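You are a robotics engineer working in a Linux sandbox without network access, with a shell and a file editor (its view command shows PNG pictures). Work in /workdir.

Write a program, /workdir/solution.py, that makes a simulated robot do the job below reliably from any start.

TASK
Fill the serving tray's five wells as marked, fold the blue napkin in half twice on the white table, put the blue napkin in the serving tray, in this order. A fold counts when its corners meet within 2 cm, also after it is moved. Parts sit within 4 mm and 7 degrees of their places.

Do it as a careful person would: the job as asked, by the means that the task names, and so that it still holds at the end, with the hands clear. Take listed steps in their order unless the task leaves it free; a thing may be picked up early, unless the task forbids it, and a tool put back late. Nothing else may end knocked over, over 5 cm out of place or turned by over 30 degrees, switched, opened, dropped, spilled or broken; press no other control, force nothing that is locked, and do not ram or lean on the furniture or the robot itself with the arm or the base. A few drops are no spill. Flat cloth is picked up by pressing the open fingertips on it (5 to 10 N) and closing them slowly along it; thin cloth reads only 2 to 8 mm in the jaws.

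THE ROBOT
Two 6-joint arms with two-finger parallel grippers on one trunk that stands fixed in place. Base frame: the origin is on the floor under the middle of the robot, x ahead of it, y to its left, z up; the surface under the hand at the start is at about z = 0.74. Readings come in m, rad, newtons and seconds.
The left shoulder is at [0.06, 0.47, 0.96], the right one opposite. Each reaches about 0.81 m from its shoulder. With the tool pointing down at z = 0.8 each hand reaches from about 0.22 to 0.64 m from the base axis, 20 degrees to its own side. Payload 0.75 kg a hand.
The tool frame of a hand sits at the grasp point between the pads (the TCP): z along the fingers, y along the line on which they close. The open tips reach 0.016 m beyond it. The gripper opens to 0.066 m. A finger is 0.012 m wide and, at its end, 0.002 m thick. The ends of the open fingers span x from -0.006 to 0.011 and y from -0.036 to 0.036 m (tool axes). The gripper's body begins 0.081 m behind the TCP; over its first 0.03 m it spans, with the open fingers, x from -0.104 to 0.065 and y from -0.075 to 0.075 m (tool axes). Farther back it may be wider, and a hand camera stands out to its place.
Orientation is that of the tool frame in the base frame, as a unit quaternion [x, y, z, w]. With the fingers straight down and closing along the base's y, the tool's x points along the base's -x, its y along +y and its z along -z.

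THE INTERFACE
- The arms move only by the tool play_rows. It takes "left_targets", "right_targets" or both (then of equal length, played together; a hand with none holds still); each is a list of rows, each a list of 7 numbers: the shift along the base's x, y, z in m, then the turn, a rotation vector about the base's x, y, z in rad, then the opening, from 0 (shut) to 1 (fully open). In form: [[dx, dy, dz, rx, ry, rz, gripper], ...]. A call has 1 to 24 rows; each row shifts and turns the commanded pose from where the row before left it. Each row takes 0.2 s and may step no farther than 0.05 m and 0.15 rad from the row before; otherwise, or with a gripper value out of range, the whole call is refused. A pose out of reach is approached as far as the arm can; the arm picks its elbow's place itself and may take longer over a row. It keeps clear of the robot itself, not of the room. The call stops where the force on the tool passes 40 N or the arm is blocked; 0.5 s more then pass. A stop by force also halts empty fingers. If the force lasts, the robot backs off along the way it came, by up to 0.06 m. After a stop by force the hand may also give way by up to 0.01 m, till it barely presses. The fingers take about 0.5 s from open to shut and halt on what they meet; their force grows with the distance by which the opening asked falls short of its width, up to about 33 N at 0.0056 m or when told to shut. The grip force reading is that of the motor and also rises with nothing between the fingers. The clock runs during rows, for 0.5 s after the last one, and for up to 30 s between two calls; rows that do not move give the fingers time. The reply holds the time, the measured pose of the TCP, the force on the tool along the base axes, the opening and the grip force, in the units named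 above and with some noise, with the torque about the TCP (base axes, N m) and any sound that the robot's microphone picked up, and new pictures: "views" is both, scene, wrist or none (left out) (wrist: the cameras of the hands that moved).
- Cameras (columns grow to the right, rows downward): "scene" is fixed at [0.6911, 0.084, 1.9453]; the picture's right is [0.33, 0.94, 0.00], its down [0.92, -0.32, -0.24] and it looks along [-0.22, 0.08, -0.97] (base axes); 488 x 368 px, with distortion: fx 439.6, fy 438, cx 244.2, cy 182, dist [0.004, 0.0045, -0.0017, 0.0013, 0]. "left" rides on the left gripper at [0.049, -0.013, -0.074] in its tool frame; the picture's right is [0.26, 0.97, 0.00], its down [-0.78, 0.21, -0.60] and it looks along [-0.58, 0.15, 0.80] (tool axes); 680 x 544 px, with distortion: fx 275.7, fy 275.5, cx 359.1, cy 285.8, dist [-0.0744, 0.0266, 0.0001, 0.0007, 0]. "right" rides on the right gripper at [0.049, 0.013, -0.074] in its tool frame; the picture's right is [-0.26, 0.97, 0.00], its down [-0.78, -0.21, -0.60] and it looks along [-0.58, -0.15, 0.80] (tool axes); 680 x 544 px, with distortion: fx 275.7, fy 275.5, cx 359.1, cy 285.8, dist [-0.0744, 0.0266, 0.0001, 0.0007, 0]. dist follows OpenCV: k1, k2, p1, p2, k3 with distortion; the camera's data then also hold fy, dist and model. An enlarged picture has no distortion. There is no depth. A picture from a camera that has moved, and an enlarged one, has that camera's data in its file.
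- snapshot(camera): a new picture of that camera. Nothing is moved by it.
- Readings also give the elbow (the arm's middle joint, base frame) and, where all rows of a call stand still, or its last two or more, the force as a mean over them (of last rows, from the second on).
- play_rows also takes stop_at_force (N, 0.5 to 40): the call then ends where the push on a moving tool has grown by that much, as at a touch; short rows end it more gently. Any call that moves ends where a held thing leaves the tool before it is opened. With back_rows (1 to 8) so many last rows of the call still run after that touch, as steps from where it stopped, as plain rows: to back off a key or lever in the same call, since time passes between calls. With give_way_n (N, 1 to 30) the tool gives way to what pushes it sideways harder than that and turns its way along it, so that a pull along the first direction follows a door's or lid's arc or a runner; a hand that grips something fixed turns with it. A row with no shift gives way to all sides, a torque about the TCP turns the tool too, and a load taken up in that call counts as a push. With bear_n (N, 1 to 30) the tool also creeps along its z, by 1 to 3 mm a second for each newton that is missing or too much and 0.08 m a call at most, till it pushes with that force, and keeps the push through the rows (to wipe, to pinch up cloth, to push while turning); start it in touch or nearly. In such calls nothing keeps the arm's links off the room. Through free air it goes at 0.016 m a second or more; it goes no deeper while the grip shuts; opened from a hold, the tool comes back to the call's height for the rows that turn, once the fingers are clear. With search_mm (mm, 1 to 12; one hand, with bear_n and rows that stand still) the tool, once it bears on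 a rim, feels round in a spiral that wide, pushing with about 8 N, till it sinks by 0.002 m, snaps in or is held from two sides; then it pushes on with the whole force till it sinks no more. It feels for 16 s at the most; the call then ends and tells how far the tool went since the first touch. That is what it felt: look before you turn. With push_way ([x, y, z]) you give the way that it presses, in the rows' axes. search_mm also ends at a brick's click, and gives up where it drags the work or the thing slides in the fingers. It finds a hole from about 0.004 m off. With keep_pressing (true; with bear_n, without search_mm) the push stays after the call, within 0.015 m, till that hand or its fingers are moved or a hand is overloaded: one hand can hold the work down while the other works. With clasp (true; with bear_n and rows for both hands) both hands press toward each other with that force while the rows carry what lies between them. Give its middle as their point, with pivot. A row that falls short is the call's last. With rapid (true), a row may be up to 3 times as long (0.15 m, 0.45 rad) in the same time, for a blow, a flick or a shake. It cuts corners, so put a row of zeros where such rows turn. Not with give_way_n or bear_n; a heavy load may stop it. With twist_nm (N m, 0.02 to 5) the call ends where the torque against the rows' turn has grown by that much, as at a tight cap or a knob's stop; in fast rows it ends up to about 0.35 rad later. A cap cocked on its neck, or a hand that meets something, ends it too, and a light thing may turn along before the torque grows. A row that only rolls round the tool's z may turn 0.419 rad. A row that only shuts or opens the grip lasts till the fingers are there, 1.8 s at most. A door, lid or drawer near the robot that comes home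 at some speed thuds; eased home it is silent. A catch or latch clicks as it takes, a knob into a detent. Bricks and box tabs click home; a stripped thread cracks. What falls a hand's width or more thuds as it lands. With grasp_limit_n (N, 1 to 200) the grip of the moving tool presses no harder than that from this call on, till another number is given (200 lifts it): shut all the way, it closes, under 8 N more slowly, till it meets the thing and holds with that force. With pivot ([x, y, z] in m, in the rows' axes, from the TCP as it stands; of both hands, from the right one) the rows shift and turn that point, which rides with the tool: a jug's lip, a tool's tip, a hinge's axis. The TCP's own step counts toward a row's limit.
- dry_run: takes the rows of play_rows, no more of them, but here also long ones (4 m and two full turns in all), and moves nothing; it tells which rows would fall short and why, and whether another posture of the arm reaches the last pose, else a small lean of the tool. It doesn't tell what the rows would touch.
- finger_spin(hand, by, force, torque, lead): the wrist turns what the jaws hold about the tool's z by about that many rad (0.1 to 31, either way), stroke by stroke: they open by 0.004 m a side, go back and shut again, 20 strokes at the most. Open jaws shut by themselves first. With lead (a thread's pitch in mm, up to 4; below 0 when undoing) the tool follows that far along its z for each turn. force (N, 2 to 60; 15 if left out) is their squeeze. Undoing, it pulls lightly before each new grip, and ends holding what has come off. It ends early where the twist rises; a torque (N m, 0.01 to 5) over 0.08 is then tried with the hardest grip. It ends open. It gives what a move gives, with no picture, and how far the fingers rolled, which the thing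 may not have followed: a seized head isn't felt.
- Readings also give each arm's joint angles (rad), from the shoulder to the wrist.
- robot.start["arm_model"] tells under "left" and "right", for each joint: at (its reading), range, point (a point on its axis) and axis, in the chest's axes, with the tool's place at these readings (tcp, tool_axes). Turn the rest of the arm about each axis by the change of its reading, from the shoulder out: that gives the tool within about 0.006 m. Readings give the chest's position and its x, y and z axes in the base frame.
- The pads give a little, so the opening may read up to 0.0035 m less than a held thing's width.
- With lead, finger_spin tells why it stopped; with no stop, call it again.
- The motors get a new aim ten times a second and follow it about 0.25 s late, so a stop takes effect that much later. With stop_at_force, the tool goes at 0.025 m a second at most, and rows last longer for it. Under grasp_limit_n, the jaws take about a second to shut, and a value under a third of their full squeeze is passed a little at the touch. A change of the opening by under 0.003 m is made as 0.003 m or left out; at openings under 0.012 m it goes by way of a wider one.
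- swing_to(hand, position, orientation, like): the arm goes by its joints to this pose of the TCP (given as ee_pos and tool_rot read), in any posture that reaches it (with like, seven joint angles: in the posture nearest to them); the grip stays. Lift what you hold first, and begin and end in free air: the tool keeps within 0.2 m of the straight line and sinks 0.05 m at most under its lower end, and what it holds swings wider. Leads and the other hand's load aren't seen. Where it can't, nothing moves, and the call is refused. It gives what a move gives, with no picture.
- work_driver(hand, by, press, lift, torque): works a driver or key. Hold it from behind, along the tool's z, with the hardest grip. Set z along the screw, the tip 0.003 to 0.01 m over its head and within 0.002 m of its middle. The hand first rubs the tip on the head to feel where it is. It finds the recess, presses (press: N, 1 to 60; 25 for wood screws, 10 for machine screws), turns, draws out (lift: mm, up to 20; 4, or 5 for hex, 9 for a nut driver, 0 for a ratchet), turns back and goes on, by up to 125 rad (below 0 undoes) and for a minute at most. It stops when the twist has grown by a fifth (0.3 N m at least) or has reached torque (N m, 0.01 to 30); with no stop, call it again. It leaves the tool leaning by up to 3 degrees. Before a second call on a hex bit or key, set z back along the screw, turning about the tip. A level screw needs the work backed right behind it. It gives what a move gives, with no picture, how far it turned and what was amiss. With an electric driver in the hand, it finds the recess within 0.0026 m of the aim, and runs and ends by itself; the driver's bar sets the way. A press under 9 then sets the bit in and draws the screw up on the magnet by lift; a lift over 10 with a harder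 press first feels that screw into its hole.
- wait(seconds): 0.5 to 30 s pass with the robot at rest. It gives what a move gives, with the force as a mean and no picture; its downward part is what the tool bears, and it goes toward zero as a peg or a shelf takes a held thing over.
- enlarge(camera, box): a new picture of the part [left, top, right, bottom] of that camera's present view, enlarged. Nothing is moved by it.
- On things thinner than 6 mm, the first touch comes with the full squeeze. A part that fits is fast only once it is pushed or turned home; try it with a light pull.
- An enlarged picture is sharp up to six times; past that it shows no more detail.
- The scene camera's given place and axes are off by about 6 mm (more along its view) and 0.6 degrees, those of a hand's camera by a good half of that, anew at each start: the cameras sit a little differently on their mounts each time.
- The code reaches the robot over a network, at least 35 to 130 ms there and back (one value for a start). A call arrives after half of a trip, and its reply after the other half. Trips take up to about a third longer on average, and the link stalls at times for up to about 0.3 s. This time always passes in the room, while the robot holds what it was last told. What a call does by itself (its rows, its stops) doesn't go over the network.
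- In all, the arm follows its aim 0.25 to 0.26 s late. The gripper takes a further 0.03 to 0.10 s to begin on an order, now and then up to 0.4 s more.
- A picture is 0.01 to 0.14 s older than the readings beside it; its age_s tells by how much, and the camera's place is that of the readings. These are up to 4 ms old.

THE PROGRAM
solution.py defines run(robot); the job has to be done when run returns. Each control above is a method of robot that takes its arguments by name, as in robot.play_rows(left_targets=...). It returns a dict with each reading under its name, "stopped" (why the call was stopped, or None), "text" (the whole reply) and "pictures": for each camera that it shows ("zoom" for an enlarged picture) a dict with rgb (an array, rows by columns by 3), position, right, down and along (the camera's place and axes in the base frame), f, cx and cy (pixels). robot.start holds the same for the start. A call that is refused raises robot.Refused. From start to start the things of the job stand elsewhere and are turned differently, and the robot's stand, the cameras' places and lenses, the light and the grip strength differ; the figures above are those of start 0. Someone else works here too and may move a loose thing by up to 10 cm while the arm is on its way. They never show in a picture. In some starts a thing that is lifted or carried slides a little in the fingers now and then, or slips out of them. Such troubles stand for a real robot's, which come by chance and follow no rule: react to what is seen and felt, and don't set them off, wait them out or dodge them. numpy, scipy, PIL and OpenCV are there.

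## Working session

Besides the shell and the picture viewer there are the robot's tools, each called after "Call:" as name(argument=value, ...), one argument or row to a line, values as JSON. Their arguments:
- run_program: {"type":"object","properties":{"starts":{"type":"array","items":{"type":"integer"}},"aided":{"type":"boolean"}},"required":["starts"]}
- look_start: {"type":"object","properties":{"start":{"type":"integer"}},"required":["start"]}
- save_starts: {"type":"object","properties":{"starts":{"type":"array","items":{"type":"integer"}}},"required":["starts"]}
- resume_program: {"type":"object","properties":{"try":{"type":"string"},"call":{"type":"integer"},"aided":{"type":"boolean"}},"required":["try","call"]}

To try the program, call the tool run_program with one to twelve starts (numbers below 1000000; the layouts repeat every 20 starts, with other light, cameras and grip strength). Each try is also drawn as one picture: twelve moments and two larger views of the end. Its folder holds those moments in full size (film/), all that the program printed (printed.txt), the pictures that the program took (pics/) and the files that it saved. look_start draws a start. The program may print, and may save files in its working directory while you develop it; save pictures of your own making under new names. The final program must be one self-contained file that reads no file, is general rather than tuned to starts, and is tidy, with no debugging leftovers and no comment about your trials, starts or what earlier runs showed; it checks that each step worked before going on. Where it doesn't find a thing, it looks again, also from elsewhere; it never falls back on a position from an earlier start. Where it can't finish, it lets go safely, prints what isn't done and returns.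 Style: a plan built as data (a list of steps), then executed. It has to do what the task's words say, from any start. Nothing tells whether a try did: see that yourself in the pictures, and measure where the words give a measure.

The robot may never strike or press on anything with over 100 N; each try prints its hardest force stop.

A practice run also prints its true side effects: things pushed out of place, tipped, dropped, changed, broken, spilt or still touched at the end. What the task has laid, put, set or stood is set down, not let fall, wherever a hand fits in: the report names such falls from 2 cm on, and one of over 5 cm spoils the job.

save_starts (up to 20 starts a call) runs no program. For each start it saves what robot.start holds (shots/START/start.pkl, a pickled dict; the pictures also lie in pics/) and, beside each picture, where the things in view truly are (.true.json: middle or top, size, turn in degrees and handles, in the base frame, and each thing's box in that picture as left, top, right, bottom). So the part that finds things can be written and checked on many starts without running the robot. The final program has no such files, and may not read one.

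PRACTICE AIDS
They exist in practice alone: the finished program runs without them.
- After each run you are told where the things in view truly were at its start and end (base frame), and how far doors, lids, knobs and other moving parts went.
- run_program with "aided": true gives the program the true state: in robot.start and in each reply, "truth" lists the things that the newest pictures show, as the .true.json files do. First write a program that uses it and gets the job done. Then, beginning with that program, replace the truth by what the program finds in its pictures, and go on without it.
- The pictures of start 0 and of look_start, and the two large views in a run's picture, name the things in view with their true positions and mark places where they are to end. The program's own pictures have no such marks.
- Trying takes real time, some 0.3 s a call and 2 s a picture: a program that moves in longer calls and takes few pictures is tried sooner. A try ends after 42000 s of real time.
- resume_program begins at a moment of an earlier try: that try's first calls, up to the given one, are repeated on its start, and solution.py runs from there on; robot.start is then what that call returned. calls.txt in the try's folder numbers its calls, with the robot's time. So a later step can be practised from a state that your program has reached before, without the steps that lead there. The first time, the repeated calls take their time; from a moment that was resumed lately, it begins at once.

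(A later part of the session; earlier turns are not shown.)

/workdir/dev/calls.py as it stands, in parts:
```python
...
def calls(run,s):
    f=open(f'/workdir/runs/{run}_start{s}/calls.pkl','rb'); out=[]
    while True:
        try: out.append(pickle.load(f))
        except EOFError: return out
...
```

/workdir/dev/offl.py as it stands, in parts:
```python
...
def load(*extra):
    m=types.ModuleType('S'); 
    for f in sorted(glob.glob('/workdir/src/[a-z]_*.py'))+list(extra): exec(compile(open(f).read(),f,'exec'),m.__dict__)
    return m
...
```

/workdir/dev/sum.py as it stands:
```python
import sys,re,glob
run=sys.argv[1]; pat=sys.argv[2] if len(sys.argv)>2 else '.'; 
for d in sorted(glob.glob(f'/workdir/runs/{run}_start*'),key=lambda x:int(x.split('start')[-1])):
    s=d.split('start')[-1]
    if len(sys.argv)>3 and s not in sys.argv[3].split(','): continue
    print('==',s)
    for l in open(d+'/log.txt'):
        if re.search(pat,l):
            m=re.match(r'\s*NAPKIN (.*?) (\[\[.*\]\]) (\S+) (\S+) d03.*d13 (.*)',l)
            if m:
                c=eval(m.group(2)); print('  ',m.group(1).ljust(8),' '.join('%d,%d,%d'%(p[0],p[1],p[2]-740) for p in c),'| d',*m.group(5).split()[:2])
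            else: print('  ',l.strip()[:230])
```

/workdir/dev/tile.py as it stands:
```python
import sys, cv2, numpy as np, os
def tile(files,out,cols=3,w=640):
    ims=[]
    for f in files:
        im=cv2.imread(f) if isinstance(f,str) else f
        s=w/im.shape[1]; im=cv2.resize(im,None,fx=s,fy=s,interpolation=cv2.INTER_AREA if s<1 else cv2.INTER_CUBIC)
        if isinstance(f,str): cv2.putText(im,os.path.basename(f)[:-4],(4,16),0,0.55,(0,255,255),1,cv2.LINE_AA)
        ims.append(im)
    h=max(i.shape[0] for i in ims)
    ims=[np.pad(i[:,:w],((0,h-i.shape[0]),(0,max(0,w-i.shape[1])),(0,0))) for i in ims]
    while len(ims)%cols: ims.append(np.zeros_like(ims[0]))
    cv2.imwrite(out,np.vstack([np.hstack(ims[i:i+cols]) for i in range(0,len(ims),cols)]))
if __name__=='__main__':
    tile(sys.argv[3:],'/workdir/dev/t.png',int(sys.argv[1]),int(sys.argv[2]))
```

Call:
run_program(
  starts=[20,21,22,23,24,25,27,30,33,34,38,39],
  aided=true,
)

```text
start 20: the program ran to its end; ended at 169 s after 87 calls; force stops 0; side effects: none; picture: runs/027_start20/film.png
truly, at the start (base frame, m): serving tray middle [0.568, 0.34, 0.756], turned 86.0 degrees; juice glass middle [0.585, 0.424, 0.786], turned 86.0 degrees; green dip pot middle [0.676, 0.372, 0.769], turned 86.0 degrees; yellow butter pot middle [0.668, 0.272, 0.767], turned 86.0 degrees; white salt shaker middle [0.571, 0.245, 0.773], turned 86.0 degrees; black pepper shaker middle [0.578, 0.329, 0.773], turned 86.0 degrees; blue napkin middle [0.445, -0.02, 0.74], its own corners [[0.261, 0.169, 0.741], [0.259, -0.194, 0.741], [0.62, -0.203, 0.741], [0.622, 0.161, 0.741]], 100% lying open; white table top [0.52, 0.13, 0.74], turned -90.0 degrees; serving tray top [0.61, 0.337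, 0.746], turned 86.0 degrees
truly, at the end (base frame, m): serving tray middle [0.576, 0.346, 0.756], turned 87.0 degrees; juice glass middle [0.443, 0.242, 0.798], turned 43.0 degrees; green dip pot middle [0.446, 0.311, 0.781], turned 50.0 degrees; yellow butter pot middle [0.45, 0.372, 0.779], turned 99.0 degrees; white salt shaker middle [0.453, 0.425, 0.785], turned 110.0 degrees; black pepper shaker middle [0.454, 0.472, 0.785], turned 108.0 degrees; blue napkin middle [0.445, -0.02, 0.74], its own corners [[0.261, 0.169, 0.741], [0.259, -0.194, 0.741], [0.62, -0.203, 0.741], [0.622, 0.161, 0.741]], 100% lying open; white table top [0.52, 0.13, 0.74], turned -90.0 degrees; serving tray top [0.617, 0.343, 0.746], turned 87.0 degrees; yellow screw cap middle [0.28, -0.493, 0.757], turned 0.0 degrees; blue screw cap middle [0.28, -0.558, 0.757], turned 0.0 degrees; red screw cap middle [0.28, -0.428, 0.757], turned 0.0 degrees; white dripper middle [0.355, -0.501, 0.76], turned 0.0 degrees; white dripper middle [0.355, -0.453, 0.76], turned 0.0 degrees; white dripper middle [0.355, -0.549, 0.76], turned 0.0 degrees; green screw cap middle [0.28, -0.623, 0.757], turned 0.0 degrees

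start 21: the program ran to its end; ended at 128 s after 55 calls; force stops 0; side effects: none; picture: runs/027_start21/film.png
truly, at the start (base frame, m): serving tray middle [0.503, 0.396, 0.756], turned -98.0 degrees; juice glass middle [0.481, 0.313, 0.786], turned -98.0 degrees; green dip pot middle [0.393, 0.371, 0.769], turned -98.0 degrees; yellow butter pot middle [0.407, 0.47, 0.767], turned -98.0 degrees; white salt shaker middle [0.506, 0.492, 0.773], turned -98.0 degrees; black pepper shaker middle [0.494, 0.407, 0.773], turned -98.0 degrees; blue napkin middle [0.485, -0.081, 0.74], its own corners [[0.329, 0.131, 0.741], [0.28, -0.227, 0.741], [0.633, -0.286, 0.741], [0.685, 0.074, 0.741]], 100% lying open; white table top [0.52, 0.13, 0.74], turned -90.0 degrees; serving tray top [0.462, 0.402, 0.746], turned -98.0 degrees
truly, at the end (base frame, m): serving tray middle [0.503, 0.396, 0.756], turned -98.0 degrees; juice glass middle [0.481, 0.313, 0.786], turned -98.0 degrees; green dip pot middle [0.392, 0.37, 0.769], turned -98.0 degrees; yellow butter pot middle [0.626, 0.358, 0.779], turned -158.0 degrees; white salt shaker middle [0.506, 0.492, 0.773], turned -98.0 degrees; black pepper shaker middle [0.494, 0.407, 0.773], turned -98.0 degrees; blue napkin middle [0.485, -0.081, 0.74], its own corners [[0.329, 0.131, 0.741], [0.28, -0.227, 0.741], [0.633, -0.286, 0.741], [0.685, 0.074, 0.741]], 100% lying open; white table top [0.52, 0.13, 0.74], turned -90.0 degrees; serving tray top [0.462, 0.402, 0.746], turned -98.0 degrees; yellow screw cap middle [0.28, -0.493, 0.757], turned 0.0 degrees; blue screw cap middle [0.28, -0.558, 0.757], turned 0.0 degrees; red screw cap middle [0.28, -0.428, 0.757], turned 0.0 degrees; white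 dripper middle [0.355, -0.501, 0.76], turned 0.0 degrees; white dripper middle [0.355, -0.453, 0.76], turned 0.0 degrees; white dripper middle [0.355, -0.549, 0.76], turned 0.0 degrees; green screw cap middle [0.28, -0.623, 0.757], turned 0.0 degrees

start 22: the program ran to its end; ended at 154 s after 81 calls; force stops 0; side effects: none; picture: runs/027_start22/film.png
truly, at the start (base frame, m): serving tray middle [0.565, 0.343, 0.756], turned -88.0 degrees; juice glass middle [0.557, 0.258, 0.786], turned -88.0 degrees; green dip pot middle [0.461, 0.3, 0.769], turned -88.0 degrees; yellow butter pot middle [0.458, 0.4, 0.767], turned -88.0 degrees; white salt shaker middle [0.552, 0.438, 0.773], turned -88.0 degrees; black pepper shaker middle [0.554, 0.353, 0.773], turned -88.0 degrees; blue napkin middle [0.442, -0.074, 0.74], its own corners [[0.27, 0.125, 0.741], [0.247, -0.237, 0.741], [0.606, -0.266, 0.741], [0.628, 0.096, 0.741]], 100% lying open; white table top [0.52, 0.13, 0.74], turned -90.0 degrees; serving tray top [0.523, 0.342, 0.746], turned -88.0 degrees
truly, at the end (base frame, m): serving tray middle [0.565, 0.343, 0.756], turned -88.0 degrees; juice glass middle [0.558, 0.258, 0.786], turned -88.0 degrees; green dip pot middle [0.692, 0.39, 0.781], turned -89.0 degrees; yellow butter pot middle [0.694, 0.328, 0.779], turned 32.0 degrees; white salt shaker middle [0.552, 0.439, 0.773], turned -89.0 degrees; black pepper shaker middle [0.555, 0.353, 0.773], turned -88.0 degrees; blue napkin middle [0.442, -0.074, 0.74], its own corners [[0.27, 0.125, 0.741], [0.247, -0.237, 0.741], [0.606, -0.266, 0.741], [0.628, 0.096, 0.741]], 100% lying open; white table top [0.52, 0.13, 0.74], turned -90.0 degrees; serving tray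 top [0.524, 0.342, 0.746], turned -88.0 degrees; yellow screw cap middle [0.28, -0.493, 0.757], turned 0.0 degrees; blue screw cap middle [0.28, -0.558, 0.757], turned 0.0 degrees; red screw cap middle [0.28, -0.428, 0.757], turned 0.0 degrees; white dripper middle [0.355, -0.501, 0.76], turned 0.0 degrees; white dripper middle [0.355, -0.453, 0.76], turned 0.0 degrees; white dripper middle [0.355, -0.549, 0.76], turned 0.0 degrees; green screw cap middle [0.28, -0.623, 0.757], turned 0.0 degrees

start 23: the program ran to its end; ended at 33 s after 14 calls; force stops 1, the hardest at 40 N; side effects: tt butter is still touched; picture: runs/027_start23/film.png
truly, at the start (base frame, m): serving tray middle [0.558, 0.372, 0.756], turned -77.0 degrees; juice glass middle [0.567, 0.287, 0.786], turned -77.0 degrees; green dip pot middle [0.464, 0.31, 0.769], turned -77.0 degrees; yellow butter pot middle [0.442, 0.408, 0.767], turned -77.0 degrees; white salt shaker middle [0.527, 0.463, 0.773], turned -77.0 degrees; black pepper shaker middle [0.546, 0.38, 0.773], turned -77.0 degrees; blue napkin middle [0.495, -0.02, 0.74], its own corners [[0.311, 0.169, 0.741], [0.309, -0.194, 0.741], [0.67, -0.203, 0.741], [0.672, 0.161, 0.741]], 100% lying open; white table top [0.57, 0.13, 0.74], turned -90.0 degrees; serving tray top [0.517, 0.363, 0.746], turned -77.0 degrees
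truly, at the end (base frame, m): serving tray middle [0.558, 0.372, 0.756], turned -77.0 degrees; juice glass middle [0.567, 0.287, 0.786], turned -77.0 degrees; green dip pot middle [0.464, 0.31, 0.769], turned -77.0 degrees; yellow butter pot middle [0.691, 0.379, 0.822], turned 55.0 degrees; white salt shaker middle [0.527, 0.463, 0.773], turned -77.0 degrees; black pepper shaker middle [0.546, 0.38, 0.773], turned -77.0 degrees; blue napkin middle [0.495, -0.02, 0.74], its own corners [[0.311, 0.169, 0.741], [0.309, -0.194, 0.741], [0.67, -0.203, 0.741], [0.672, 0.161, 0.741]], 100% lying open; white table top [0.57, 0.13, 0.74], turned -90.0 degrees; serving tray top [0.517, 0.363, 0.746], turned -77.0 degrees; yellow screw cap middle [0.33, -0.493, 0.757], turned 0.0 degrees; blue screw cap middle [0.33, -0.558, 0.757], turned 0.0 degrees; red screw cap middle [0.33, -0.428, 0.757], turned 0.0 degrees; green screw cap middle [0.33, -0.623, 0.757], turned 0.0 degrees; white dripper middle [0.405, -0.501, 0.76], turned 0.0 degrees; white dripper middle [0.405, -0.453, 0.76], turned 0.0 degrees; white dripper middle [0.405, -0.549, 0.76], turned 0.0 degrees

start 24: the program ran to its end; ended at 121 s after 60 calls; force stops 0; side effects: none; picture: runs/027_start24/film.png
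truly, at the start (base frame, m): serving tray middle [0.465, 0.354, 0.756], turned -94.0 degrees; juice glass middle [0.45, 0.27, 0.786], turned -94.0 degrees; green dip pot middle [0.358, 0.321, 0.769], turned -94.0 degrees; yellow butter pot middle [0.364, 0.421, 0.767], turned -94.0 degrees; white salt shaker middle [0.461, 0.45, 0.773], turned -94.0 degrees; black pepper shaker middle [0.456, 0.365, 0.773], turned -94.0 degrees; blue napkin middle [0.477, -0.009, 0.74], its own corners [[0.269, 0.152, 0.741], [0.318, -0.206, 0.741], [0.675, -0.165, 0.741], [0.626, 0.194, 0.741]], 100% lying open; white table top [0.57, 0.13, 0.74], turned -90.0 degrees; serving tray top [0.424, 0.357, 0.746], turned -94.0 degrees
truly, at the end (base frame, m): serving tray middle [0.465, 0.354, 0.756], turned -94.0 degrees; juice glass middle [0.449, 0.27, 0.786], turned -94.0 degrees; green dip pot middle [0.594, 0.389, 0.781], turned -94.0 degrees; yellow butter pot middle [0.592, 0.325, 0.779], turned -94.0 degrees; white salt shaker middle [0.586, 0.273, 0.785], turned -106.0 degrees; black pepper shaker middle [0.599, 0.239, 0.785], turned -46.0 degrees; blue napkin middle [0.477, -0.009, 0.74], its own corners [[0.269, 0.152, 0.741], [0.318, -0.206, 0.741], [0.675, -0.165, 0.741], [0.626, 0.194, 0.741]], 100% lying open; white table top [0.57, 0.13, 0.74], turned -90.0 degrees; serving tray top [0.424, 0.357, 0.746], turned -94.0 degrees; yellow screw cap middle [0.33, -0.493, 0.757], turned 0.0 degrees; red screw cap middle [0.33, -0.428, 0.757], turned 0.0 degrees; blue screw cap middle [0.33, -0.558, 0.757], turned 0.0 degrees; green screw cap middle [0.33, -0.623, 0.757], turned 0.0 degrees; white dripper middle [0.405, -0.501, 0.76], turned 0.0 degrees; white dripper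 middle [0.405, -0.453, 0.76], turned 0.0 degrees; white dripper middle [0.405, -0.549, 0.76], turned 0.0 degrees

start 25: the program ran to its end; ended at 113 s after 54 calls; force stops 0; side effects: none; picture: runs/027_start25/film.png
truly, at the start (base frame, m): serving tray middle [0.476, 0.392, 0.756], turned 81.0 degrees; juice glass middle [0.499, 0.475, 0.786], turned 81.0 degrees; green dip pot middle [0.586, 0.416, 0.769], turned 81.0 degrees; yellow butter pot middle [0.57, 0.317, 0.767], turned 81.0 degrees; white salt shaker middle [0.471, 0.297, 0.773], turned 81.0 degrees; black pepper shaker middle [0.484, 0.381, 0.773], turned 81.0 degrees; blue napkin middle [0.479, -0.053, 0.74], its own corners [[0.296, 0.136, 0.741], [0.293, -0.227, 0.741], [0.653, -0.236, 0.741], [0.656, 0.127, 0.741]], 100% lying open; white table top [0.57, 0.13, 0.74], turned -90.0 degrees; serving tray top [0.517, 0.386, 0.746], turned 81.0 degrees
truly, at the end (base frame, m): serving tray middle [0.476, 0.392, 0.756], turned 81.0 degrees; juice glass middle [0.499, 0.475, 0.786], turned 81.0 degrees; green dip pot middle [0.344, 0.369, 0.781], turned 44.0 degrees; yellow butter pot middle [0.352, 0.432, 0.779], turned 93.0 degrees; white salt shaker middle [0.36, 0.483, 0.785], turned 106.0 degrees; black pepper shaker middle [0.374, 0.543, 0.786], turned 142.0 degrees; blue napkin middle [0.479, -0.053, 0.74], its own corners [[0.296, 0.136, 0.741], [0.293, -0.227, 0.741], [0.653, -0.236, 0.741], [0.656, 0.127, 0.741]], 100% lying open; white table top [0.57, 0.13, 0.74], turned -90.0 degrees; serving tray top [0.517, 0.386, 0.746], turned 81.0 degrees; yellow screw cap middle [0.33, -0.493, 0.757], turned 0.0 degrees; blue screw cap middle [0.33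, -0.558, 0.757], turned 0.0 degrees; red screw cap middle [0.33, -0.428, 0.757], turned 0.0 degrees; green screw cap middle [0.33, -0.623, 0.757], turned 0.0 degrees; white dripper middle [0.405, -0.501, 0.76], turned 0.0 degrees; white dripper middle [0.405, -0.453, 0.76], turned 0.0 degrees; white dripper middle [0.405, -0.549, 0.76], turned 0.0 degrees
solution.py:1097: RuntimeWarning: invalid value encountered in arccos
  note("grips", part.name, round(cost, 2), "lean", np.degrees(np.arccos(-pick[2, 2])).round(), np.sign(pick[2, 0]), np.degrees([arm.angles_for(t)[5] for t in (pick, place)]),

start 27: the program ran to its end; ended at 94 s after 41 calls; force stops 0; side effects: none; picture: runs/027_start27/film.png
truly, at the start (base frame, m): serving tray middle [0.461, 0.385, 0.756], turned 177.0 degrees; juice glass middle [0.377, 0.399, 0.786], turned 177.0 degrees; green dip pot middle [0.427, 0.492, 0.769], turned 177.0 degrees; yellow butter pot middle [0.526, 0.487, 0.767], turned 177.0 degrees; white salt shaker middle [0.557, 0.39, 0.773], turned 177.0 degrees; black pepper shaker middle [0.472, 0.394, 0.773], turned 177.0 degrees; blue napkin middle [0.481, -0.078, 0.74], its own corners [[0.306, 0.119, 0.741], [0.288, -0.244, 0.741], [0.647, -0.268, 0.741], [0.665, 0.094, 0.741]], 100% lying open; white table top [0.57, 0.13, 0.74], turned -90.0 degrees; serving tray top [0.463, 0.426, 0.746], turned 177.0 degrees
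truly, at the end (base frame, m): serving tray middle [0.461, 0.385, 0.756], turned 177.0 degrees; juice glass middle [0.377, 0.399, 0.786], turned 177.0 degrees; green dip pot middle [0.497, 0.254, 0.781], turned 141.0 degrees; yellow butter pot middle [0.435, 0.257, 0.779], turned 152.0 degrees; white salt shaker middle [0.38, 0.261, 0.785], turned 153.0 degrees; black pepper shaker middle [0.472, 0.394, 0.773], turned 177.0 degrees; blue napkin middle [0.481, -0.078, 0.74], its own corners [[0.306, 0.119, 0.741], [0.288, -0.244, 0.741], [0.647, -0.268, 0.741], [0.665, 0.094, 0.741]], 100% lying open; white table top [0.57, 0.13, 0.74], turned -90.0 degrees; serving tray top [0.463, 0.426, 0.746], turned 177.0 degrees; yellow screw cap middle [0.33, -0.493, 0.757], turned 0.0 degrees; blue screw cap middle [0.33, -0.558, 0.757], turned 0.0 degrees; red screw cap middle [0.33, -0.428, 0.757], turned 0.0 degrees; green screw cap middle [0.33, -0.623, 0.757], turned 0.0 degrees; white dripper middle [0.405, -0.501, 0.76], turned 0.0 degrees; white dripper middle [0.405, -0.453, 0.76], turned 0.0 degrees; white dripper middle [0.405, -0.549, 0.76], turned 0.0 degrees

start 30: the program ran to its end; ended at 120 s after 43 calls; force stops 0; side effects: none; picture: runs/027_start30/film.png
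truly, at the start (base frame, m): serving tray middle [0.608, 0.373, 0.756], turned -12.0 degrees; juice glass middle [0.69, 0.347, 0.786], turned -12.0 degrees; green dip pot middle [0.627, 0.263, 0.769], turned -12.0 degrees; yellow butter pot middle [0.529, 0.283, 0.767], turned -12.0 degrees; white salt shaker middle [0.513, 0.383, 0.773], turned -12.0 degrees; black pepper shaker middle [0.597, 0.366, 0.773], turned -12.0 degrees; blue napkin middle [0.506, -0.069, 0.74], its own corners [[0.336, 0.132, 0.741], [0.309, -0.229, 0.741], [0.667, -0.263, 0.741], [0.695, 0.099, 0.741]], 100% lying open; white table top [0.57, 0.13, 0.74], turned -90.0 degrees; serving tray top [0.6, 0.333, 0.746], turned -12.0 degrees
truly, at the end (base frame, m): serving tray middle [0.608, 0.373, 0.756], turned -12.0 degrees; juice glass middle [0.69, 0.347, 0.786], turned -12.0 degrees; green dip pot middle [0.627, 0.263, 0.769], turned -12.0 degrees; yellow butter pot middle [0.651, 0.496, 0.785], turned 77.0 degrees; white salt shaker middle [0.513, 0.383, 0.773], turned -12.0 degrees; black pepper shaker middle [0.597, 0.366, 0.773], turned -12.0 degrees; blue napkin middle [0.506, -0.069, 0.74], its own corners [[0.336, 0.132, 0.741], [0.309, -0.229, 0.741], [0.667, -0.263, 0.741], [0.695, 0.099, 0.741]], 100% lying open; white table top [0.57, 0.13, 0.74], turned -90.0 degrees; serving tray top [0.6, 0.333, 0.746], turned -12.0 degrees; green screw cap middle [0.33, -0.623, 0.757], turned 0.0 degrees; green-label bottle middle [0.385, -0.74, 0.798], turned -94.0 degrees; yellow screw cap middle [0.33, -0.493, 0.757], turned 0.0 degrees; blue-label bottle middle [0.385, -0.825, 0.798], turned -92.0 degrees; red screw cap middle [0.33, -0.428, 0.757], turned 0.0 degrees; dripper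 stand middle [0.405, -0.525, 0.748], turned -90.0 degrees

start 33: the program ran to its end; ended at 161 s after 76 calls; force stops 0; side effects: none; picture: runs/027_start33/film.png
truly, at the start (base frame, m): serving tray middle [0.611, 0.399, 0.756], turned 2.0 degrees; juice glass middle [0.696, 0.392, 0.786], turned 2.0 degrees; green dip pot middle [0.655, 0.296, 0.769], turned 2.0 degrees; yellow butter pot middle [0.555, 0.292, 0.767], turned 2.0 degrees; white salt shaker middle [0.516, 0.385, 0.773], turned 2.0 degrees; black pepper shaker middle [0.601, 0.388, 0.773], turned 2.0 degrees; blue napkin middle [0.434, -0.015, 0.74], its own corners [[0.254, 0.178, 0.741], [0.245, -0.185, 0.741], [0.605, -0.201, 0.741], [0.614, 0.162, 0.741]], 100% lying open; white table top [0.52, 0.18, 0.74], turned -90.0 degrees; serving tray top [0.612, 0.357, 0.746], turned 2.0 degrees; red screw cap middle [0.28, -0.378, 0.757], turned 0.0 degrees
truly, at the end (base frame, m): serving tray middle [0.607, 0.395, 0.756], turned 2.0 degrees; juice glass middle [0.693, 0.389, 0.786], turned 2.0 degrees; green dip pot middle [0.559, 0.522, 0.781], turned 15.0 degrees; yellow butter pot middle [0.622, 0.524, 0.779], turned 21.0 degrees; white salt shaker middle [0.665, 0.516, 0.786], turned -83.0 degrees; black pepper shaker middle [0.699, 0.535, 0.796], turned -29.0 degrees; blue napkin middle [0.434, -0.015, 0.74], its own corners [[0.254, 0.178, 0.741], [0.245, -0.185, 0.741], [0.605, -0.201, 0.741], [0.614, 0.162, 0.741]], 100% lying open; white table top [0.52, 0.18, 0.74], turned -90.0 degrees; serving tray top [0.609, 0.354, 0.746], turned 2.0 degrees; blue screw cap middle [0.28, -0.508, 0.757], turned 0.0 degrees; yellow screw cap middle [0.28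, -0.443, 0.757], turned 0.0 degrees; green screw cap middle [0.28, -0.573, 0.757], turned 0.0 degrees; white dripper middle [0.355, -0.499, 0.76], turned 0.0 degrees; white dripper middle [0.355, -0.547, 0.76], turned 0.0 degrees; white dripper middle [0.355, -0.451, 0.76], turned 0.0 degrees; red screw cap middle [0.28, -0.378, 0.757], turned 0.0 degrees

start 34: the program ran to its end; ended at 57 s after 22 calls; force stops 0; side effects: none; picture: runs/027_start34/film.png
truly, at the start (base frame, m): serving tray middle [0.528, 0.38, 0.756], turned -174.0 degrees; juice glass middle [0.442, 0.38, 0.786], turned -174.0 degrees; green dip pot middle [0.476, 0.48, 0.769], turned -174.0 degrees; yellow butter pot middle [0.576, 0.491, 0.767], turned -174.0 degrees; white salt shaker middle [0.621, 0.4, 0.773], turned -174.0 degrees; black pepper shaker middle [0.537, 0.391, 0.773], turned -174.0 degrees; blue napkin middle [0.434, -0.046, 0.74], its own corners [[0.232, 0.123, 0.741], [0.268, -0.239, 0.741], [0.627, -0.209, 0.741], [0.59, 0.152, 0.741]], 100% lying open; white table top [0.52, 0.13, 0.74], turned -90.0 degrees; serving tray top [0.523, 0.421, 0.746], turned -174.0 degrees
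truly, at the end (base frame, m): serving tray middle [0.528, 0.38, 0.756], turned -174.0 degrees; juice glass middle [0.442, 0.38, 0.786], turned -174.0 degrees; green dip pot middle [0.476, 0.48, 0.769], turned -174.0 degrees; yellow butter pot middle [0.524, 0.251, 0.783], turned 160.0 degrees; white salt shaker middle [0.621, 0.4, 0.773], turned -174.0 degrees; black pepper shaker middle [0.537, 0.391, 0.773], turned -174.0 degrees; blue napkin middle [0.434, -0.046, 0.74], its own corners [[0.232, 0.123, 0.741], [0.268, -0.239, 0.741], [0.627, -0.209, 0.741], [0.59, 0.152, 0.741]], 100% lying open; white table top [0.52, 0.13, 0.74], turned -90.0 degrees; serving tray top [0.523, 0.421, 0.746], turned -174.0 degrees; yellow screw cap middle [0.28, -0.493, 0.757], turned 0.0 degrees; blue screw cap middle [0.28, -0.558, 0.757], turned 0.0 degrees; red screw cap middle [0.28, -0.428, 0.757], turned 0.0 degrees; white dripper middle [0.355, -0.501, 0.76], turned 0.0 degrees; white dripper middle [0.355, -0.453, 0.76], turned 0.0 degrees; white dripper middle [0.355, -0.549, 0.76], turned 0.0 degrees; green screw cap middle [0.28, -0.623, 0.757], turned 0.0 degrees

start 38: the program ran to its end; ended at 55 s after 25 calls; force stops 0; side effects: none; picture: runs/027_start38/film.png
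truly, at the start (base frame, m): serving tray middle [0.462, 0.382, 0.756], turned -13.0 degrees; juice glass middle [0.543, 0.354, 0.786], turned -13.0 degrees; green dip pot middle [0.478, 0.271, 0.769], turned -13.0 degrees; yellow butter pot middle [0.381, 0.293, 0.767], turned -13.0 degrees; white salt shaker middle [0.367, 0.393, 0.773], turned -13.0 degrees; black pepper shaker middle [0.45, 0.374, 0.773], turned -13.0 degrees; blue napkin middle [0.491, -0.081, 0.74], its own corners [[0.293, 0.093, 0.741], [0.32, -0.269, 0.741], [0.679, -0.249, 0.741], [0.652, 0.113, 0.741]], 100% lying open; white table top [0.57, 0.13, 0.74], turned -90.0 degrees; serving tray top [0.453, 0.342, 0.746], turned -13.0 degrees
truly, at the end (base frame, m): serving tray middle [0.462, 0.382, 0.756], turned -13.0 degrees; juice glass middle [0.543, 0.354, 0.786], turned -13.0 degrees; green dip pot middle [0.478, 0.271, 0.769], turned -13.0 degrees; yellow butter pot middle [0.509, 0.501, 0.783], turned 22.0 degrees; white salt shaker middle [0.367, 0.393, 0.773], turned -13.0 degrees; black pepper shaker middle [0.45, 0.375, 0.773], turned -13.0 degrees; blue napkin middle [0.491, -0.081, 0.74], its own corners [[0.293, 0.093, 0.741], [0.32, -0.269, 0.741], [0.679, -0.249, 0.741], [0.652, 0.113, 0.741]], 100% lying open; white table top [0.57, 0.13, 0.74], turned -90.0 degrees; serving tray top [0.453, 0.342, 0.746], turned -13.0 degrees; yellow screw cap middle [0.33, -0.493, 0.757], turned 0.0 degrees; blue screw cap middle [0.33, -0.558, 0.757], turned 0.0 degrees; red screw cap middle [0.33, -0.428, 0.757], turned 0.0 degrees; green screw cap middle [0.33, -0.623, 0.757], turned 0.0 degrees; white dripper middle [0.405, -0.501, 0.76], turned 0.0 degrees; white dripper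 middle [0.405, -0.549, 0.76], turned 0.0 degrees; white dripper middle [0.405, -0.453, 0.76], turned 0.0 degrees

start 39: the program ran to its end; ended at 174 s after 100 calls; force stops 0; side effects: tt glass is still touched; picture: runs/027_start39/film.png
truly, at the start (base frame, m): serving tray middle [0.567, 0.369, 0.756], turned 71.0 degrees; juice glass middle [0.604, 0.446, 0.786], turned 71.0 degrees; green dip pot middle [0.679, 0.372, 0.769], turned 71.0 degrees; yellow butter pot middle [0.646, 0.278, 0.767], turned 71.0 degrees; white salt shaker middle [0.545, 0.276, 0.773], turned 71.0 degrees; black pepper shaker middle [0.573, 0.356, 0.773], turned 71.0 degrees; blue napkin middle [0.527, -0.059, 0.74], its own corners [[0.355, 0.141, 0.741], [0.331, -0.221, 0.741], [0.69, -0.252, 0.741], [0.714, 0.11, 0.741]], 100% lying open; white table top [0.57, 0.13, 0.74], turned -90.0 degrees; serving tray top [0.606, 0.356, 0.746], turned 71.0 degrees
truly, at the end (base frame, m): serving tray middle [0.566, 0.369, 0.756], turned 71.0 degrees; juice glass middle [0.406, 0.306, 0.826], turned 42.0 degrees; green dip pot middle [0.431, 0.37, 0.781], turned 23.0 degrees; yellow butter pot middle [0.452, 0.429, 0.779], turned 95.0 degrees; white salt shaker middle [0.469, 0.48, 0.785], turned 95.0 degrees; black pepper shaker middle [0.487, 0.525, 0.785], turned 94.0 degrees; blue napkin middle [0.527, -0.059, 0.74], its own corners [[0.355, 0.141, 0.741], [0.331, -0.221, 0.741], [0.69, -0.252, 0.741], [0.714, 0.11, 0.741]], 100% lying open; white table top [0.57, 0.13, 0.74], turned -90.0 degrees; serving tray top [0.605, 0.355, 0.746], turned 71.0 degrees; yellow screw cap middle [0.33, -0.493, 0.757], turned 0.0 degrees; red screw cap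 middle [0.33, -0.428, 0.757], turned 0.0 degrees; blue screw cap middle [0.33, -0.558, 0.757], turned 0.0 degrees; green screw cap middle [0.33, -0.623, 0.757], turned 0.0 degrees; white dripper middle [0.405, -0.501, 0.76], turned 0.0 degrees; white dripper middle [0.405, -0.453, 0.76], turned 0.0 degrees; white dripper middle [0.405, -0.549, 0.76], turned 0.0 degrees
```

```bash
cd /workdir && python3 dev/sum.py 027 'TROUBLE|CRASH|SEATED' | paste -sd' ' | cut -c1-1500; python3 dev/sum.py 027 . 24 | cut -c1-190 | sed -n '1,50p'
```

```text
== 20    SEATED 5 == 21    TROUBLE the dip pot is not in its well == 22    TROUBLE the salt shaker is not in its well == 23    TROUBLE an arm was stopped on its way (stopped in row 2 (left hand): the force on the tool passed its limit at 40 N (the readings are from after the stop); the commanded pose is now the measured one) == 24    TROUBLE there is no room to hold the pepper shaker == 25    TROUBLE there is no room to hold the pepper shaker == 27    TROUBLE a pose is out of the arm's reach == 30    TROUBLE the butter pot is not in its well == 33    TROUBLE there is no room to hold the salt shaker == 34    TROUBLE there is no room to hold the butter pot == 38    TROUBLE there is no room to hold the butter pot == 39    TROUBLE the juice glass does not go into its well
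== 24
   [1] t=3.9 (15) | l [ 241.2  558.2 1005.2] e[ 1.2 -1.8  5.2] F[ 2. -1.  4.] w65.9 | r [ 241.  -498.6 1015.4] e[ 1.   1.4 15.4] F[ 6. -0.  2.] w65.9
   tray fit 383 0.9 [-2.2 -0.7 -5.6  0.   0.   4.3]
   seated? butter pot 0.01 [ 0.  -5.2]
   seated? dip pot 0.05 [-8.   5.5]
   seated? salt shaker 0.04 [ 8.  -6.5]
   seated? pepper shaker 0.05 [ 4.  -7.3]
   seated? juice glass 0.14 [-2.3 -6.7]
   spotted butter pot 0.66 [381.5 425.1 788. ]
   spotted dip pot 0.63 [375.  324.8 792. ]
   spotted salt shaker 0.7 [473.5 369.  799.5]
   spotted pepper shaker 0.69 [478.6 454.8 799.5]
   spotted juice glass 0.56 [466.3 274.  826. ]
   [4] t=11.6 (53) | l [490.8 388.2 910.6] e[ 0.6 -0.   5.6] F[-9.  1. -1.] w65.9
   bearings left 308 0.91 2.1 [ 15.9   3.3   2.5 -48.1 -19.8  12.9] [ 0.  0. -0.]
   [5] t=14.7 (63) | l [474.4 329.4 905.7] e[ 0.1 -0.6  1.3] F[-7.  3. -1.] w65.9
   bearings left 287 0.98 1.0 [ 1.3  0.8 -0.7 -2.4  1.2 -4.5] [ 0.2  0.1 -0.3]
   shakers [(np.float64(0.15885241447113302), 1), (np.float64(0.42108110860273984), 0)]
   PART butter pot
   grips butter pot 2.66 lean 0.0 0.0 [-39.7 -33.7] room 21 7
   [6] t=22.6 (88) | l [383.  421.2 828.8] e[ 0.6 -1.4  5.1] F[ 1. -2.  3.] w65.9
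   bearings left 239 0.92 1.8 [-0.7 -0.9 -2.1 -3.  -0.3 -0.6] [-0.2 -0.1 -0.1]
   sighted butter pot 0.75 [-0.8  1.2] [ 0.1 -4.  44. ]
   [7] t=23.7 (92) | l [381.8 423.9 810.3] e[0.2 0.1 0.7] F[ 1. -1.  3.] w65.9
   bearings left 240 0.92 1.4 [-0.2 -0.1 -1.2 -3.2 -1.  -1.7] [-0.1 -0.  -0.2]
   sighted butter pot 0.68 [-0.3  0.2] [-0.  -0.6 27.4]
   [8] t=25.2 (97) | l [381.5 424.5 783.5] e[0.2 0.6 0.9] F[ 2. -0.  4.] w65.9
   [9] t=26.4 (102) | l [381.5 424.1 783.2] e[0.1 0.2 0.6] F[3. 0. 4.] w40.0
   bearings left 195 0.93 0.9 [-0.4  0.4 -0.7 -0.9  0.3 -2. ] [-0.2  0.1 -0.2]
   sighted butter pot 0.68 [-0.8 -0.3] [0.1 0.4 0.3]
   [10] t=30.0 (118) | l [609.9 330.3 830. ] e[-1.2  0.6  3.3] F[-6.  2.  1.] w40.0
   bearings left 144 0.92 1.0 [ 1.7  0.9  0.6 -1.5  0.7  1.5] [0.4 0.1 0.2]
   foot butter pot [ 0.3  0.6 21.9] match 0.3 0.32 [  0.5  -0.5  -2.  -44.2 -40.3   1.1]
   [11] t=31.2 (124) | l [612.5 329.4 822.2] e[ 1.9 -0.2  2.6] F[ 0. -1.  2.] w40.0
   bearings left 132 0.9 0.4 [ 0.3  0.1 -0.1 -0.3 -0.   1.3] [0.1 0.  0.2]
   foot butter pot [ 1.4 -0.6 12.7] match 0.3 0.33 [  0.3  -0.4  -1.8 -44.5 -39.9   0.5]
   [12] t=32.3 (131) | l [610.6 330.4 815.9] e[0.  0.9 0.3] F[3. 0. 3.] w40.0
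   bearings left 116 0.87 0.5 [ 0.3 -0.2  0.1 -1.5  0.3  0.3] [ 0.1 -0.1  0.1]
   foot butter pot [-0.1  0.5  6.7] match 0.31 0.34 [  0.2  -0.3  -1.5 -37.1 -33.3   0.3]
   [13] t=34.0 (141) | l [610.5 328.8 801.8] e[ 0.1 -0.8  1.2] F[2. 1. 3.] w40.0
   bearings left 102 0.87 0.3 [-0.1  0.2 -0.2 -0.2 -0.6  0.5] [-0.   0.1  0.1]
   foot butter pot [-0.5 -0.8 -7.7] match 0.35 0.37 [  0.8  -0.9  -3.2 -73.9 -67.1   0.5]
   [14] t=35.4 (149) | l [610.3 329.3 797.2] e[-0.1 -0.2  4.1] F[-5.  2.  7.] w40.0
   bearings left 96 0.86 0.3 [-0.   0.1 -0.1  0.1 -0.7 -0.5] [-0.   0.  -0.1]
   foot butter pot [ -0.6  -0.5 -12.1] match 0.36 0.38 [  0.6  -0.6  -2.5 -59.  -53.8   0.5]
   [15] t=36.7 (154) | l [610.1 328.5 793. ] e[-0.3 -1.  -0.1] F[-2.  1.  4.] w51.1
   [16] t=38.1 (159) | l [610.8 327.1 838.1] e[ 0.7 -2.1  0.7] F[-0.  0. -5.] w51.1
   bearings left 155 0.92 0.6 [ 0.1  0.2  0.5 -1.   0.4  0.8] [0.1 0.1 0.1]
   seated? butter pot 0.72 [ 0.5 -1. ]
   PART dip pot
```

```bash
cd /workdir && python3 dev/sum.py 027 'PART|foot|seated\?|TROUBLE|grips|sighted' 24 | cut -c1-150 | awk '/PART salt/{f=1} f' | head -42; python3 dev/sum.py 027 'PART|foot|sighted|grips' 34,38 | cut -c1-150
```

```text
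   PART salt shaker
   grips salt shaker 2.08 lean 0.0 0.0 [-105.6 -100.4] room 26 12
   sighted salt shaker 0.65 [-1.2  1. ] [-1.4 -1.4 51.8]
   sighted salt shaker 0.56 [0.2 0.2] [ 0.4 -0.3 34.1]
   sighted salt shaker 0.78 [-0.3 -0.7] [-1.3 -1.  -0.1]
   foot salt shaker [-0.2 -4.6 22.3] match 0.46 0.45 [ -2.1  -3.6  -8.  -20.   11.7   0.4]
   foot salt shaker [-0.3 -0.8  9.9] match 0.53 0.49 [  -2.7   -4.8  -10.5 -109.8   63.3    1.9]
   foot salt shaker [ 0.1 -0.8  8. ] match 0.53 0.5 [  -2.7   -4.8  -10.2 -112.8   64.9    1.5]
   foot salt shaker [-1.8  1.5 -0.2] match 0.66 0.71 [ -0.2  -0.4  -1.  -92.5  53.    1.5]
   foot salt shaker [ 0.1 -0.4  4.8] match 0.55 0.6 [  -0.6   -1.    -1.8 -138.6   79.5    2.5]
   foot salt shaker [-0.2  0.2 -7.9] match 0.76 0.82 [  0.    0.    0.  -78.3  44.8   0.7]
   foot salt shaker [ -0.1   0.4 -14.1] match 0.78 0.84 [  -1.4   -2.5   -4.  -158.9   91.5    2.2]
   seated? salt shaker 0.87 [-0.7  0.2]
   PART pepper shaker
   grips pepper shaker 2.46 lean 16.0 1.0 [-82.5 -98.3] room 17 12
   sighted pepper shaker 0.57 [-0.7  1.3] [ 0.4 -2.2 52.5]
   sighted pepper shaker 0.57 [-0.2 -0.5] [-0.4  1.3 32.8]
   sighted pepper shaker 0.57 [ 0.3 -0.8] [-1.3 -0.1  1.1]
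   foot pepper shaker [ 6.9  6.1 18.9] match 0.19 0.44 [   0.9    1.    -4.8  126.8 -113.    -1.7]
   foot pepper shaker [-0.6  0.2  9.5] match 0.52 0.53 [-0.2 -0.3  0.   7.6 -6.8 -0.2]
   foot pepper shaker [-0.2 -0.3  5.2] match 0.53 0.46 [  -0.1   -0.1   -2.5  126.9 -113.4   -1.6]
   foot pepper shaker [-0.7 -1.1 -5.5] match 0.56 0.48 [  0.    0.   -2.8 106.8 -95.4  -1.2]
   foot pepper shaker [ 0.8 -1.8 -5.9] match 0.54 0.52 [  0.9   1.    4.  104.  -93.4   0.1]
   seated? pepper shaker 0.22 [7.5 0.8]
   seated? butter pot 0.7 [-0.2 -1. ]
   seated? dip pot 0.66 [-2.  -0.5]
   seated? salt shaker 0.72 [-1.3  0. ]
   seated? pepper shaker 0.19 [-3.3  5.8]
   seated? juice glass 0.14 [-2.2 -6.7]
   TROUBLE there is no room to hold the pepper shaker
== 34
   PART butter pot
   grips butter pot 2.82 lean 0.0 0.0 [-135.3 -131.2] room 20 7
   sighted butter pot 0.76 [0.2 0.7] [ 0.8 -1.1 44.1]
   sighted butter pot 0.66 [0.2 0.2] [ 1.5 -0.1 29.4]
   sighted butter pot 0.33 [-0.3  1.5] [-0.2 -0.3  0.8]
   foot butter pot [-0.4 -1.9 24.9] match 0.25 0.27 [-1.4 -0.6 -2.  -9.5 21.4  0.2]
   foot butter pot [ 0.2 -0.5 13. ] match 0.32 0.39 [ -1.5  -0.7  -2.  -16.3  36.3   0.3]
   foot butter pot [-0.5 -0.2  6.7] match 0.38 0.43 [-1.2 -0.5 -1.2 -2.7  6.2  0. ]
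   foot butter pot [ 1.5  1.4 -5.6] match 0.44 0.57 [ -0.   -0.   -0.5 -31.5  69.8   0.1]
   foot butter pot [ 0.6  0.5 -7.9] match 0.02 0.54 [  2.1   1.    1.2 -74.7 164.   -1.1]
== 38
   PART butter pot
   grips butter pot 2.48 lean 0.0 0.0 [64.2 67.2] room 21 7
   sighted butter pot 0.81 [-0.7 -0.2] [-0.2 -2.3 45.5]
   sighted butter pot 0.81 [-0.5 -0.3] [ 0.6  0.6 28.2]
   sighted butter pot 0.77 [-0.8  0.5] [1.1 0.7 0.8]
   foot butter pot [ 0.   3.  22.9] match 0.68 0.68 [  0.2   0.5  -1.   37.9 -12.1  -0.2]
   foot butter pot [-0.2 -0.3 11.6] match 0.65 0.65 [ 0.  0. -0.  3. -1. -0.]
   foot butter pot [ 1.  -0.   7.9] match 0.63 0.63 [  0.2   0.5  -1.   37.9 -12.3   0. ]
   foot butter pot [0.7 0.2 4.8] match 0.63 0.63 [  0.2   0.5  -1.   37.9 -12.3   0. ]
   foot butter pot [-1.2  1.4  2.4] match 0.63 0.63 [ 0.2  0.5 -0.8 28.3 -9.3 -0.2]
   foot butter pot [-1.4 -0.8  2.3] match 0.61 0.61 [ 0.1  0.3 -0.8 28.4 -9.1 -0.2]
   foot butter pot [-0.6  0.4 -3.7] match 0.58 0.61 [  0.1   0.3  -0.8  47.5 -15.    0. ]
   foot butter pot [ 0.7  0.9 -5.9] match 0.34 0.62 [ -0.3  -0.8   1.  104.6 -33.3   0.4]
```

```bash
cd /workdir && cat dev/pic2.py dev/calls.py; cat > dev/t27.py <<'E'
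import sys,pickle,numpy as np; np.set_printoptions(precision=1,suppress=True,linewidth=200)
run,s,name,lo,hi=sys.argv[1:6]
f=open(f'runs/{run}_start{s}/calls.pkl','rb'); i=0
while True:
    try: n,k,r=pickle.load(f)
    except EOFError: break
    i+=1
    if not int(lo)<=i<=int(hi): continue
    T={}
    for t in r.get('truth') or []: T.setdefault(t['name'],t)
    t=[v for k,v in T.items() if name in k]; tr=T.get('serving tray')
    o=''
    if t and tr:
        a=np.radians(tr['yaw']); d=np.array(t[0]['centre'])-tr['centre']; o=f"in tray {1e3*np.array([d[0]*np.cos(a)+d[1]*np.sin(a),-d[0]*np.sin(a)+d[1]*np.cos(a),t[0]['centre'][2]-0.74])} tilt {t[0]['tilt']} rel {1e3*(np.array(t[0]['centre'])-r['left_ee_pos'])}"
    print(i,n,round(r['t'],1),'w',round(1e3*r['left_width'],1),'F',r['left_contact_force'],o)
E
python3 dev/t27.py 027 24 pepper 42 54; python3 dev/t27.py 027 34 butter 7 20;  python3 dev/t27.py 027 38 butter 7 22
```

```text
"""usage: pic2.py COLS WIDTH run:start:kind:call,call ... (pictures by call number, nearest at or after)"""
import sys, glob, os, cv2, numpy as np; sys.path.insert(0,'/workdir/dev')
from tile import tile
ims=[]
for a in sys.argv[3:]:
    run,starts,kind,idx=a.split(':')
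    for s in starts.split(','):
        fs=sorted(glob.glob(f'/workdir/runs/{run}_start{s}/pics/*_{kind}.png'))
        for i in map(int,idx.split(',')):
            f=[x for x in fs if int(os.path.basename(x)[:3])>=i][0]
            im=cv2.LUT(cv2.imread(f),((np.arange(256)/255)**0.8*255).astype('uint8')); cv2.putText(im,f's{s} {os.path.basename(f)[:-4]}',(4,24),0,0.8*im.shape[1]/680,(0,255,255),2,cv2.LINE_AA); ims.append(im)
tile(ims,'/workdir/dev/t.png',int(sys.argv[1]),int(sys.argv[2]))
import sys,pickle,numpy as np
def calls(run,s):
    f=open(f'/workdir/runs/{run}_start{s}/calls.pkl','rb'); out=[]
    while True:
        try: out.append(pickle.load(f))
        except EOFError: return out
def napkin(r):
    for t in r.get('truth') or []:
        if t['name']=='blue napkin': return np.array(t['own_corners'])*1e3
if __name__=='__main__':
    run=sys.argv[1]; lo,hi=map(int,sys.argv[3].split(':'))
    for s in sys.argv[2].split(','):
        c=calls(run,s); print('==',s)
        for i,(n,k,r) in list(enumerate(c,1))[lo:hi or None]:
            p=napkin(r)
            if p is not None and 'left_ee_pos' in r: print(i,(1e3*np.array(r['left_ee_pos'])-[0,0,740]).round().astype(int),round(r['left_width']*1e3,1),' '.join('%d,%d,%d'%tuple(q-[0,0,740]) for q in p))
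42 play_rows 83.9 w 25.5 F [-11.5, 4.3, 3.9] in tray [-10.3  -9.7  33. ] tilt 0 rel [-130.1   94.   -26.3]
43 play_rows 85.7 w 33.7 F [4.7, -1.2, 1.8] in tray [-10.3  -9.7  33. ] tilt 0 rel [-129.6   93.8  -24.4]
44 play_rows 87.0 w 33.7 F [5.9, -1.8, -5.0] in tray [-10.3  -9.7  33. ] tilt 0 rel [-130.9   95.8  -71.2]
45 play_rows 92.0 w 46.6 F [2.2, 0.4, 3.2] in tray [-10.3  -9.7  33. ] tilt 0 rel [ -2.5   3.2 -68.3]
46 play_rows 93.1 w 46.6 F [2.7, 0.6, 3.3] in tray [-10.3  -9.7  33. ] tilt 0 rel [ -1.7   0.4 -48.9]
47 play_rows 94.7 w 46.6 F [1.9, -0.9, 2.8] in tray [-10.3  -9.7  33. ] tilt 0 rel [ -1.1   3.1 -17.6]
48 play_rows 95.9 w 25.5 F [1.7, 0.1, 4.2] in tray [-10.3 -10.7  34. ] tilt 0 rel [ -2.    3.1 -16.4]
49 play_rows 99.2 w 25.5 F [2.9, -1.2, 2.8] in tray [120.3 128.7  82. ] tilt 1 rel [ -0.3   2.1 -17.1]
50 play_rows 100.7 w 25.5 F [-16.5, 8.3, -1.3] in tray [122.6 124.9  74. ] tilt 10 rel [ -1.2   0.4 -16.1]
51 play_rows 101.8 w 25.5 F [17.4, -8.9, -3.4] in tray [123.6 124.9  70. ] tilt 10 rel [ -1.4  -0.3 -15.6]
52 play_rows 103.5 w 25.5 F [1.2, -1.2, 5.0] in tray [123.7 123.9  59. ] tilt 10 rel [ -1.6   0.2 -16. ]
53 play_rows 104.7 w 25.5 F [6.8, -4.5, 10.7] in tray [124.5 126.   59. ] tilt 10 rel [ -1.   -0.6 -15.4]
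54 play_rows 106.0 w 33.7 F [-5.8, 2.3, 1.8] in tray [105.4 141.7  45. ] tilt 90 rel [ 18.4  16.3 -20.8]
7 play_rows 25.4 w 66.0 F [2.9, -0.6, 1.9] in tray [ -59.3 -105.4   27. ] tilt 0 rel [  1.1   3.  -60. ]
8 play_rows 26.4 w 66.0 F [1.3, 0.2, 3.7] in tray [ -59.3 -105.4   27. ] tilt 0 rel [  0.4   2.  -45.6]
9 play_rows 27.9 w 66.0 F [2.2, 0.9, 3.3] in tray [ -59.3 -105.4   27. ] tilt 0 rel [  2.    0.5 -18. ]
10 play_rows 29.1 w 40.5 F [-4.7, 0.5, 3.5] in tray [ -58.3 -105.5   27. ] tilt 0 rel [  1.7   0.9 -17.2]
11 play_rows 32.6 w 40.5 F [1.3, 0.0, 2.1] in tray [ 20.8 130.5  77. ] tilt 1 rel [  1.2  -0.8 -16.7]
12 play_rows 33.8 w 40.5 F [1.6, -0.6, 1.7] in tray [ 19.6 128.7  65. ] tilt 1 rel [  2.   -0.2 -16.8]
13 play_rows 35.0 w 40.5 F [0.5, -1.3, 2.3] in tray [ 20.6 128.6  59. ] tilt 0 rel [  1.9  -0.7 -16.5]
14 play_rows 36.7 w 40.5 F [-2.6, 0.8, 5.1] in tray [ 19.5 127.7  46. ] tilt 5 rel [  0.8  -1.2 -17.3]
15 play_rows 38.1 w 40.5 F [-1.6, 2.0, 6.7] in tray [ 17.4 126.9  43. ] tilt 15 rel [ -0.5  -1.7 -16.2]
16 play_rows 39.8 w 51.3 F [-0.9, 0.0, -0.3] in tray [ 17.5 127.9  43. ] tilt 15 rel [ -0.5  -2.6 -16.2]
17 play_rows 41.2 w 51.3 F [-0.1, 0.4, -3.8] in tray [ 17.5 127.9  43. ] tilt 15 rel [  1.8  -3.5 -56. ]
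18 play_rows 46.8 w 51.3 F [5.1, 1.2, 3.0] in tray [ 17.5 127.9  43. ] tilt 15 rel [ 275.8 -294.8 -220.2]
7 play_rows 23.1 w 66.0 F [1.1, -1.6, 3.2] in tray [ -58.9 -104.9   27. ] tilt 0 rel [ -2.   -0.6 -44.7]
8 play_rows 24.5 w 66.0 F [0.1, -0.5, 2.4] in tray [ -58.9 -104.9   27. ] tilt 0 rel [ -1.6  -0.7 -17.8]
9 play_rows 25.7 w 39.8 F [2.9, -1.2, 5.7] in tray [ -59.9 -105.2   27. ] tilt 0 rel [ -2.7  -1.1 -17.1]
10 play_rows 29.3 w 39.8 F [-0.9, 0.3, 1.5] in tray [ 18.9 131.6  74. ] tilt 1 rel [ -0.5  -2.3 -18.2]
11 play_rows 30.4 w 39.8 F [-2.7, -1.4, 1.8] in tray [ 19.3 129.7  63. ] tilt 0 rel [ -0.4  -1.7 -17.7]
12 play_rows 31.6 w 39.8 F [0.8, -0.7, 1.9] in tray [ 20.3 129.9  59. ] tilt 0 rel [ -0.4  -2.1 -18.1]
13 play_rows 32.7 w 39.8 F [1.0, -0.3, 3.0] in tray [ 19.3 129.7  56. ] tilt 0 rel [ -1.1  -2.1 -18. ]
14 play_rows 33.8 w 39.8 F [-0.2, 0.0, 1.9] in tray [ 17.2 130.2  54. ] tilt 0 rel [ -1.3  -2.3 -17.7]
15 play_rows 34.9 w 39.8 F [-7.0, -0.5, -0.1] in tray [ 17.6 128.2  54. ] tilt 0 rel [ -1.   -2.3 -17.5]
16 play_rows 36.1 w 39.8 F [-3.9, -0.4, 0.2] in tray [ 21.  131.1  56. ] tilt 0 rel [ -0.5  -2.3 -17.4]
17 play_rows 37.7 w 39.8 F [0.7, -0.4, 6.7] in tray [ 18.4 129.4  48. ] tilt 1 rel [ -0.8  -2.6 -17.4]
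18 play_rows 39.0 w 39.8 F [-2.9, -1.9, 10.6] in tray [ 18.8 127.5  45. ] tilt 8 rel [ -1.1  -1.  -16.2]
19 play_rows 41.2 w 50.6 F [1.4, -0.7, -0.2] in tray [ 19.  126.5  43. ] tilt 15 rel [ -0.1   0.1 -15.5]
20 play_rows 42.6 w 50.6 F [0.4, -0.2, -5.0] in tray [ 19.  126.5  43. ] tilt 15 rel [ -2.9  -3.5 -58.1]
21 play_rows 45.3 w 50.6 F [5.2, 0.6, 1.5] in tray [ 19.  126.5  43. ] tilt 15 rel [ 268.3  -54.9 -220. ]Traceback (most recent call last):
  File "/workdir/dev/t27.py", line 14, in <module>
    a=np.radians(tr['yaw']); d=np.array(t[0]['centre'])-tr['centre']; o=f"in tray {1e3*np.array([d[0]*np.cos(a)+d[1]*np.sin(a),-d[0]*np.sin(a)+d[1]*np.cos(a),t[0]['centre'][2]-0.74])} tilt {t[0]['tilt']} rel {1e3*(np.array(t[0]['centre'])-r['left_ee_pos'])}"
                                                                                                                                                                                                                                               ~^^^^^^^^^^^^^^^
KeyError: 'left_ee_pos'
Traceback (most recent call last):
  File "/workdir/dev/t27.py", line 14, in <module>
    a=np.radians(tr['yaw']); d=np.array(t[0]['centre'])-tr['centre']; o=f"in tray {1e3*np.array([d[0]*np.cos(a)+d[1]*np.sin(a),-d[0]*np.sin(a)+d[1]*np.cos(a),t[0]['centre'][2]-0.74])} tilt {t[0]['tilt']} rel {1e3*(np.array(t[0]['centre'])-r['left_ee_pos'])}"
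                                                                                                                                                                                                                                               ~^^^^^^^^^^^^^^^
KeyError: 'left_ee_pos'
```

```bash
cd /workdir && sed -i "s/    if not int(lo)<=i<=int(hi): continue/    if not int(lo)<=i<=int(hi) or 'left_ee_pos' not in r: continue/" dev/t27.py && python3 dev/pic2.py 4 480 027:24:left:12,48,49,52 027:34:left:10,13,15 027:38:left:18 027:39:left:75,80 027:30:left:12 027:21:left:24
```

```text
(no output)
```

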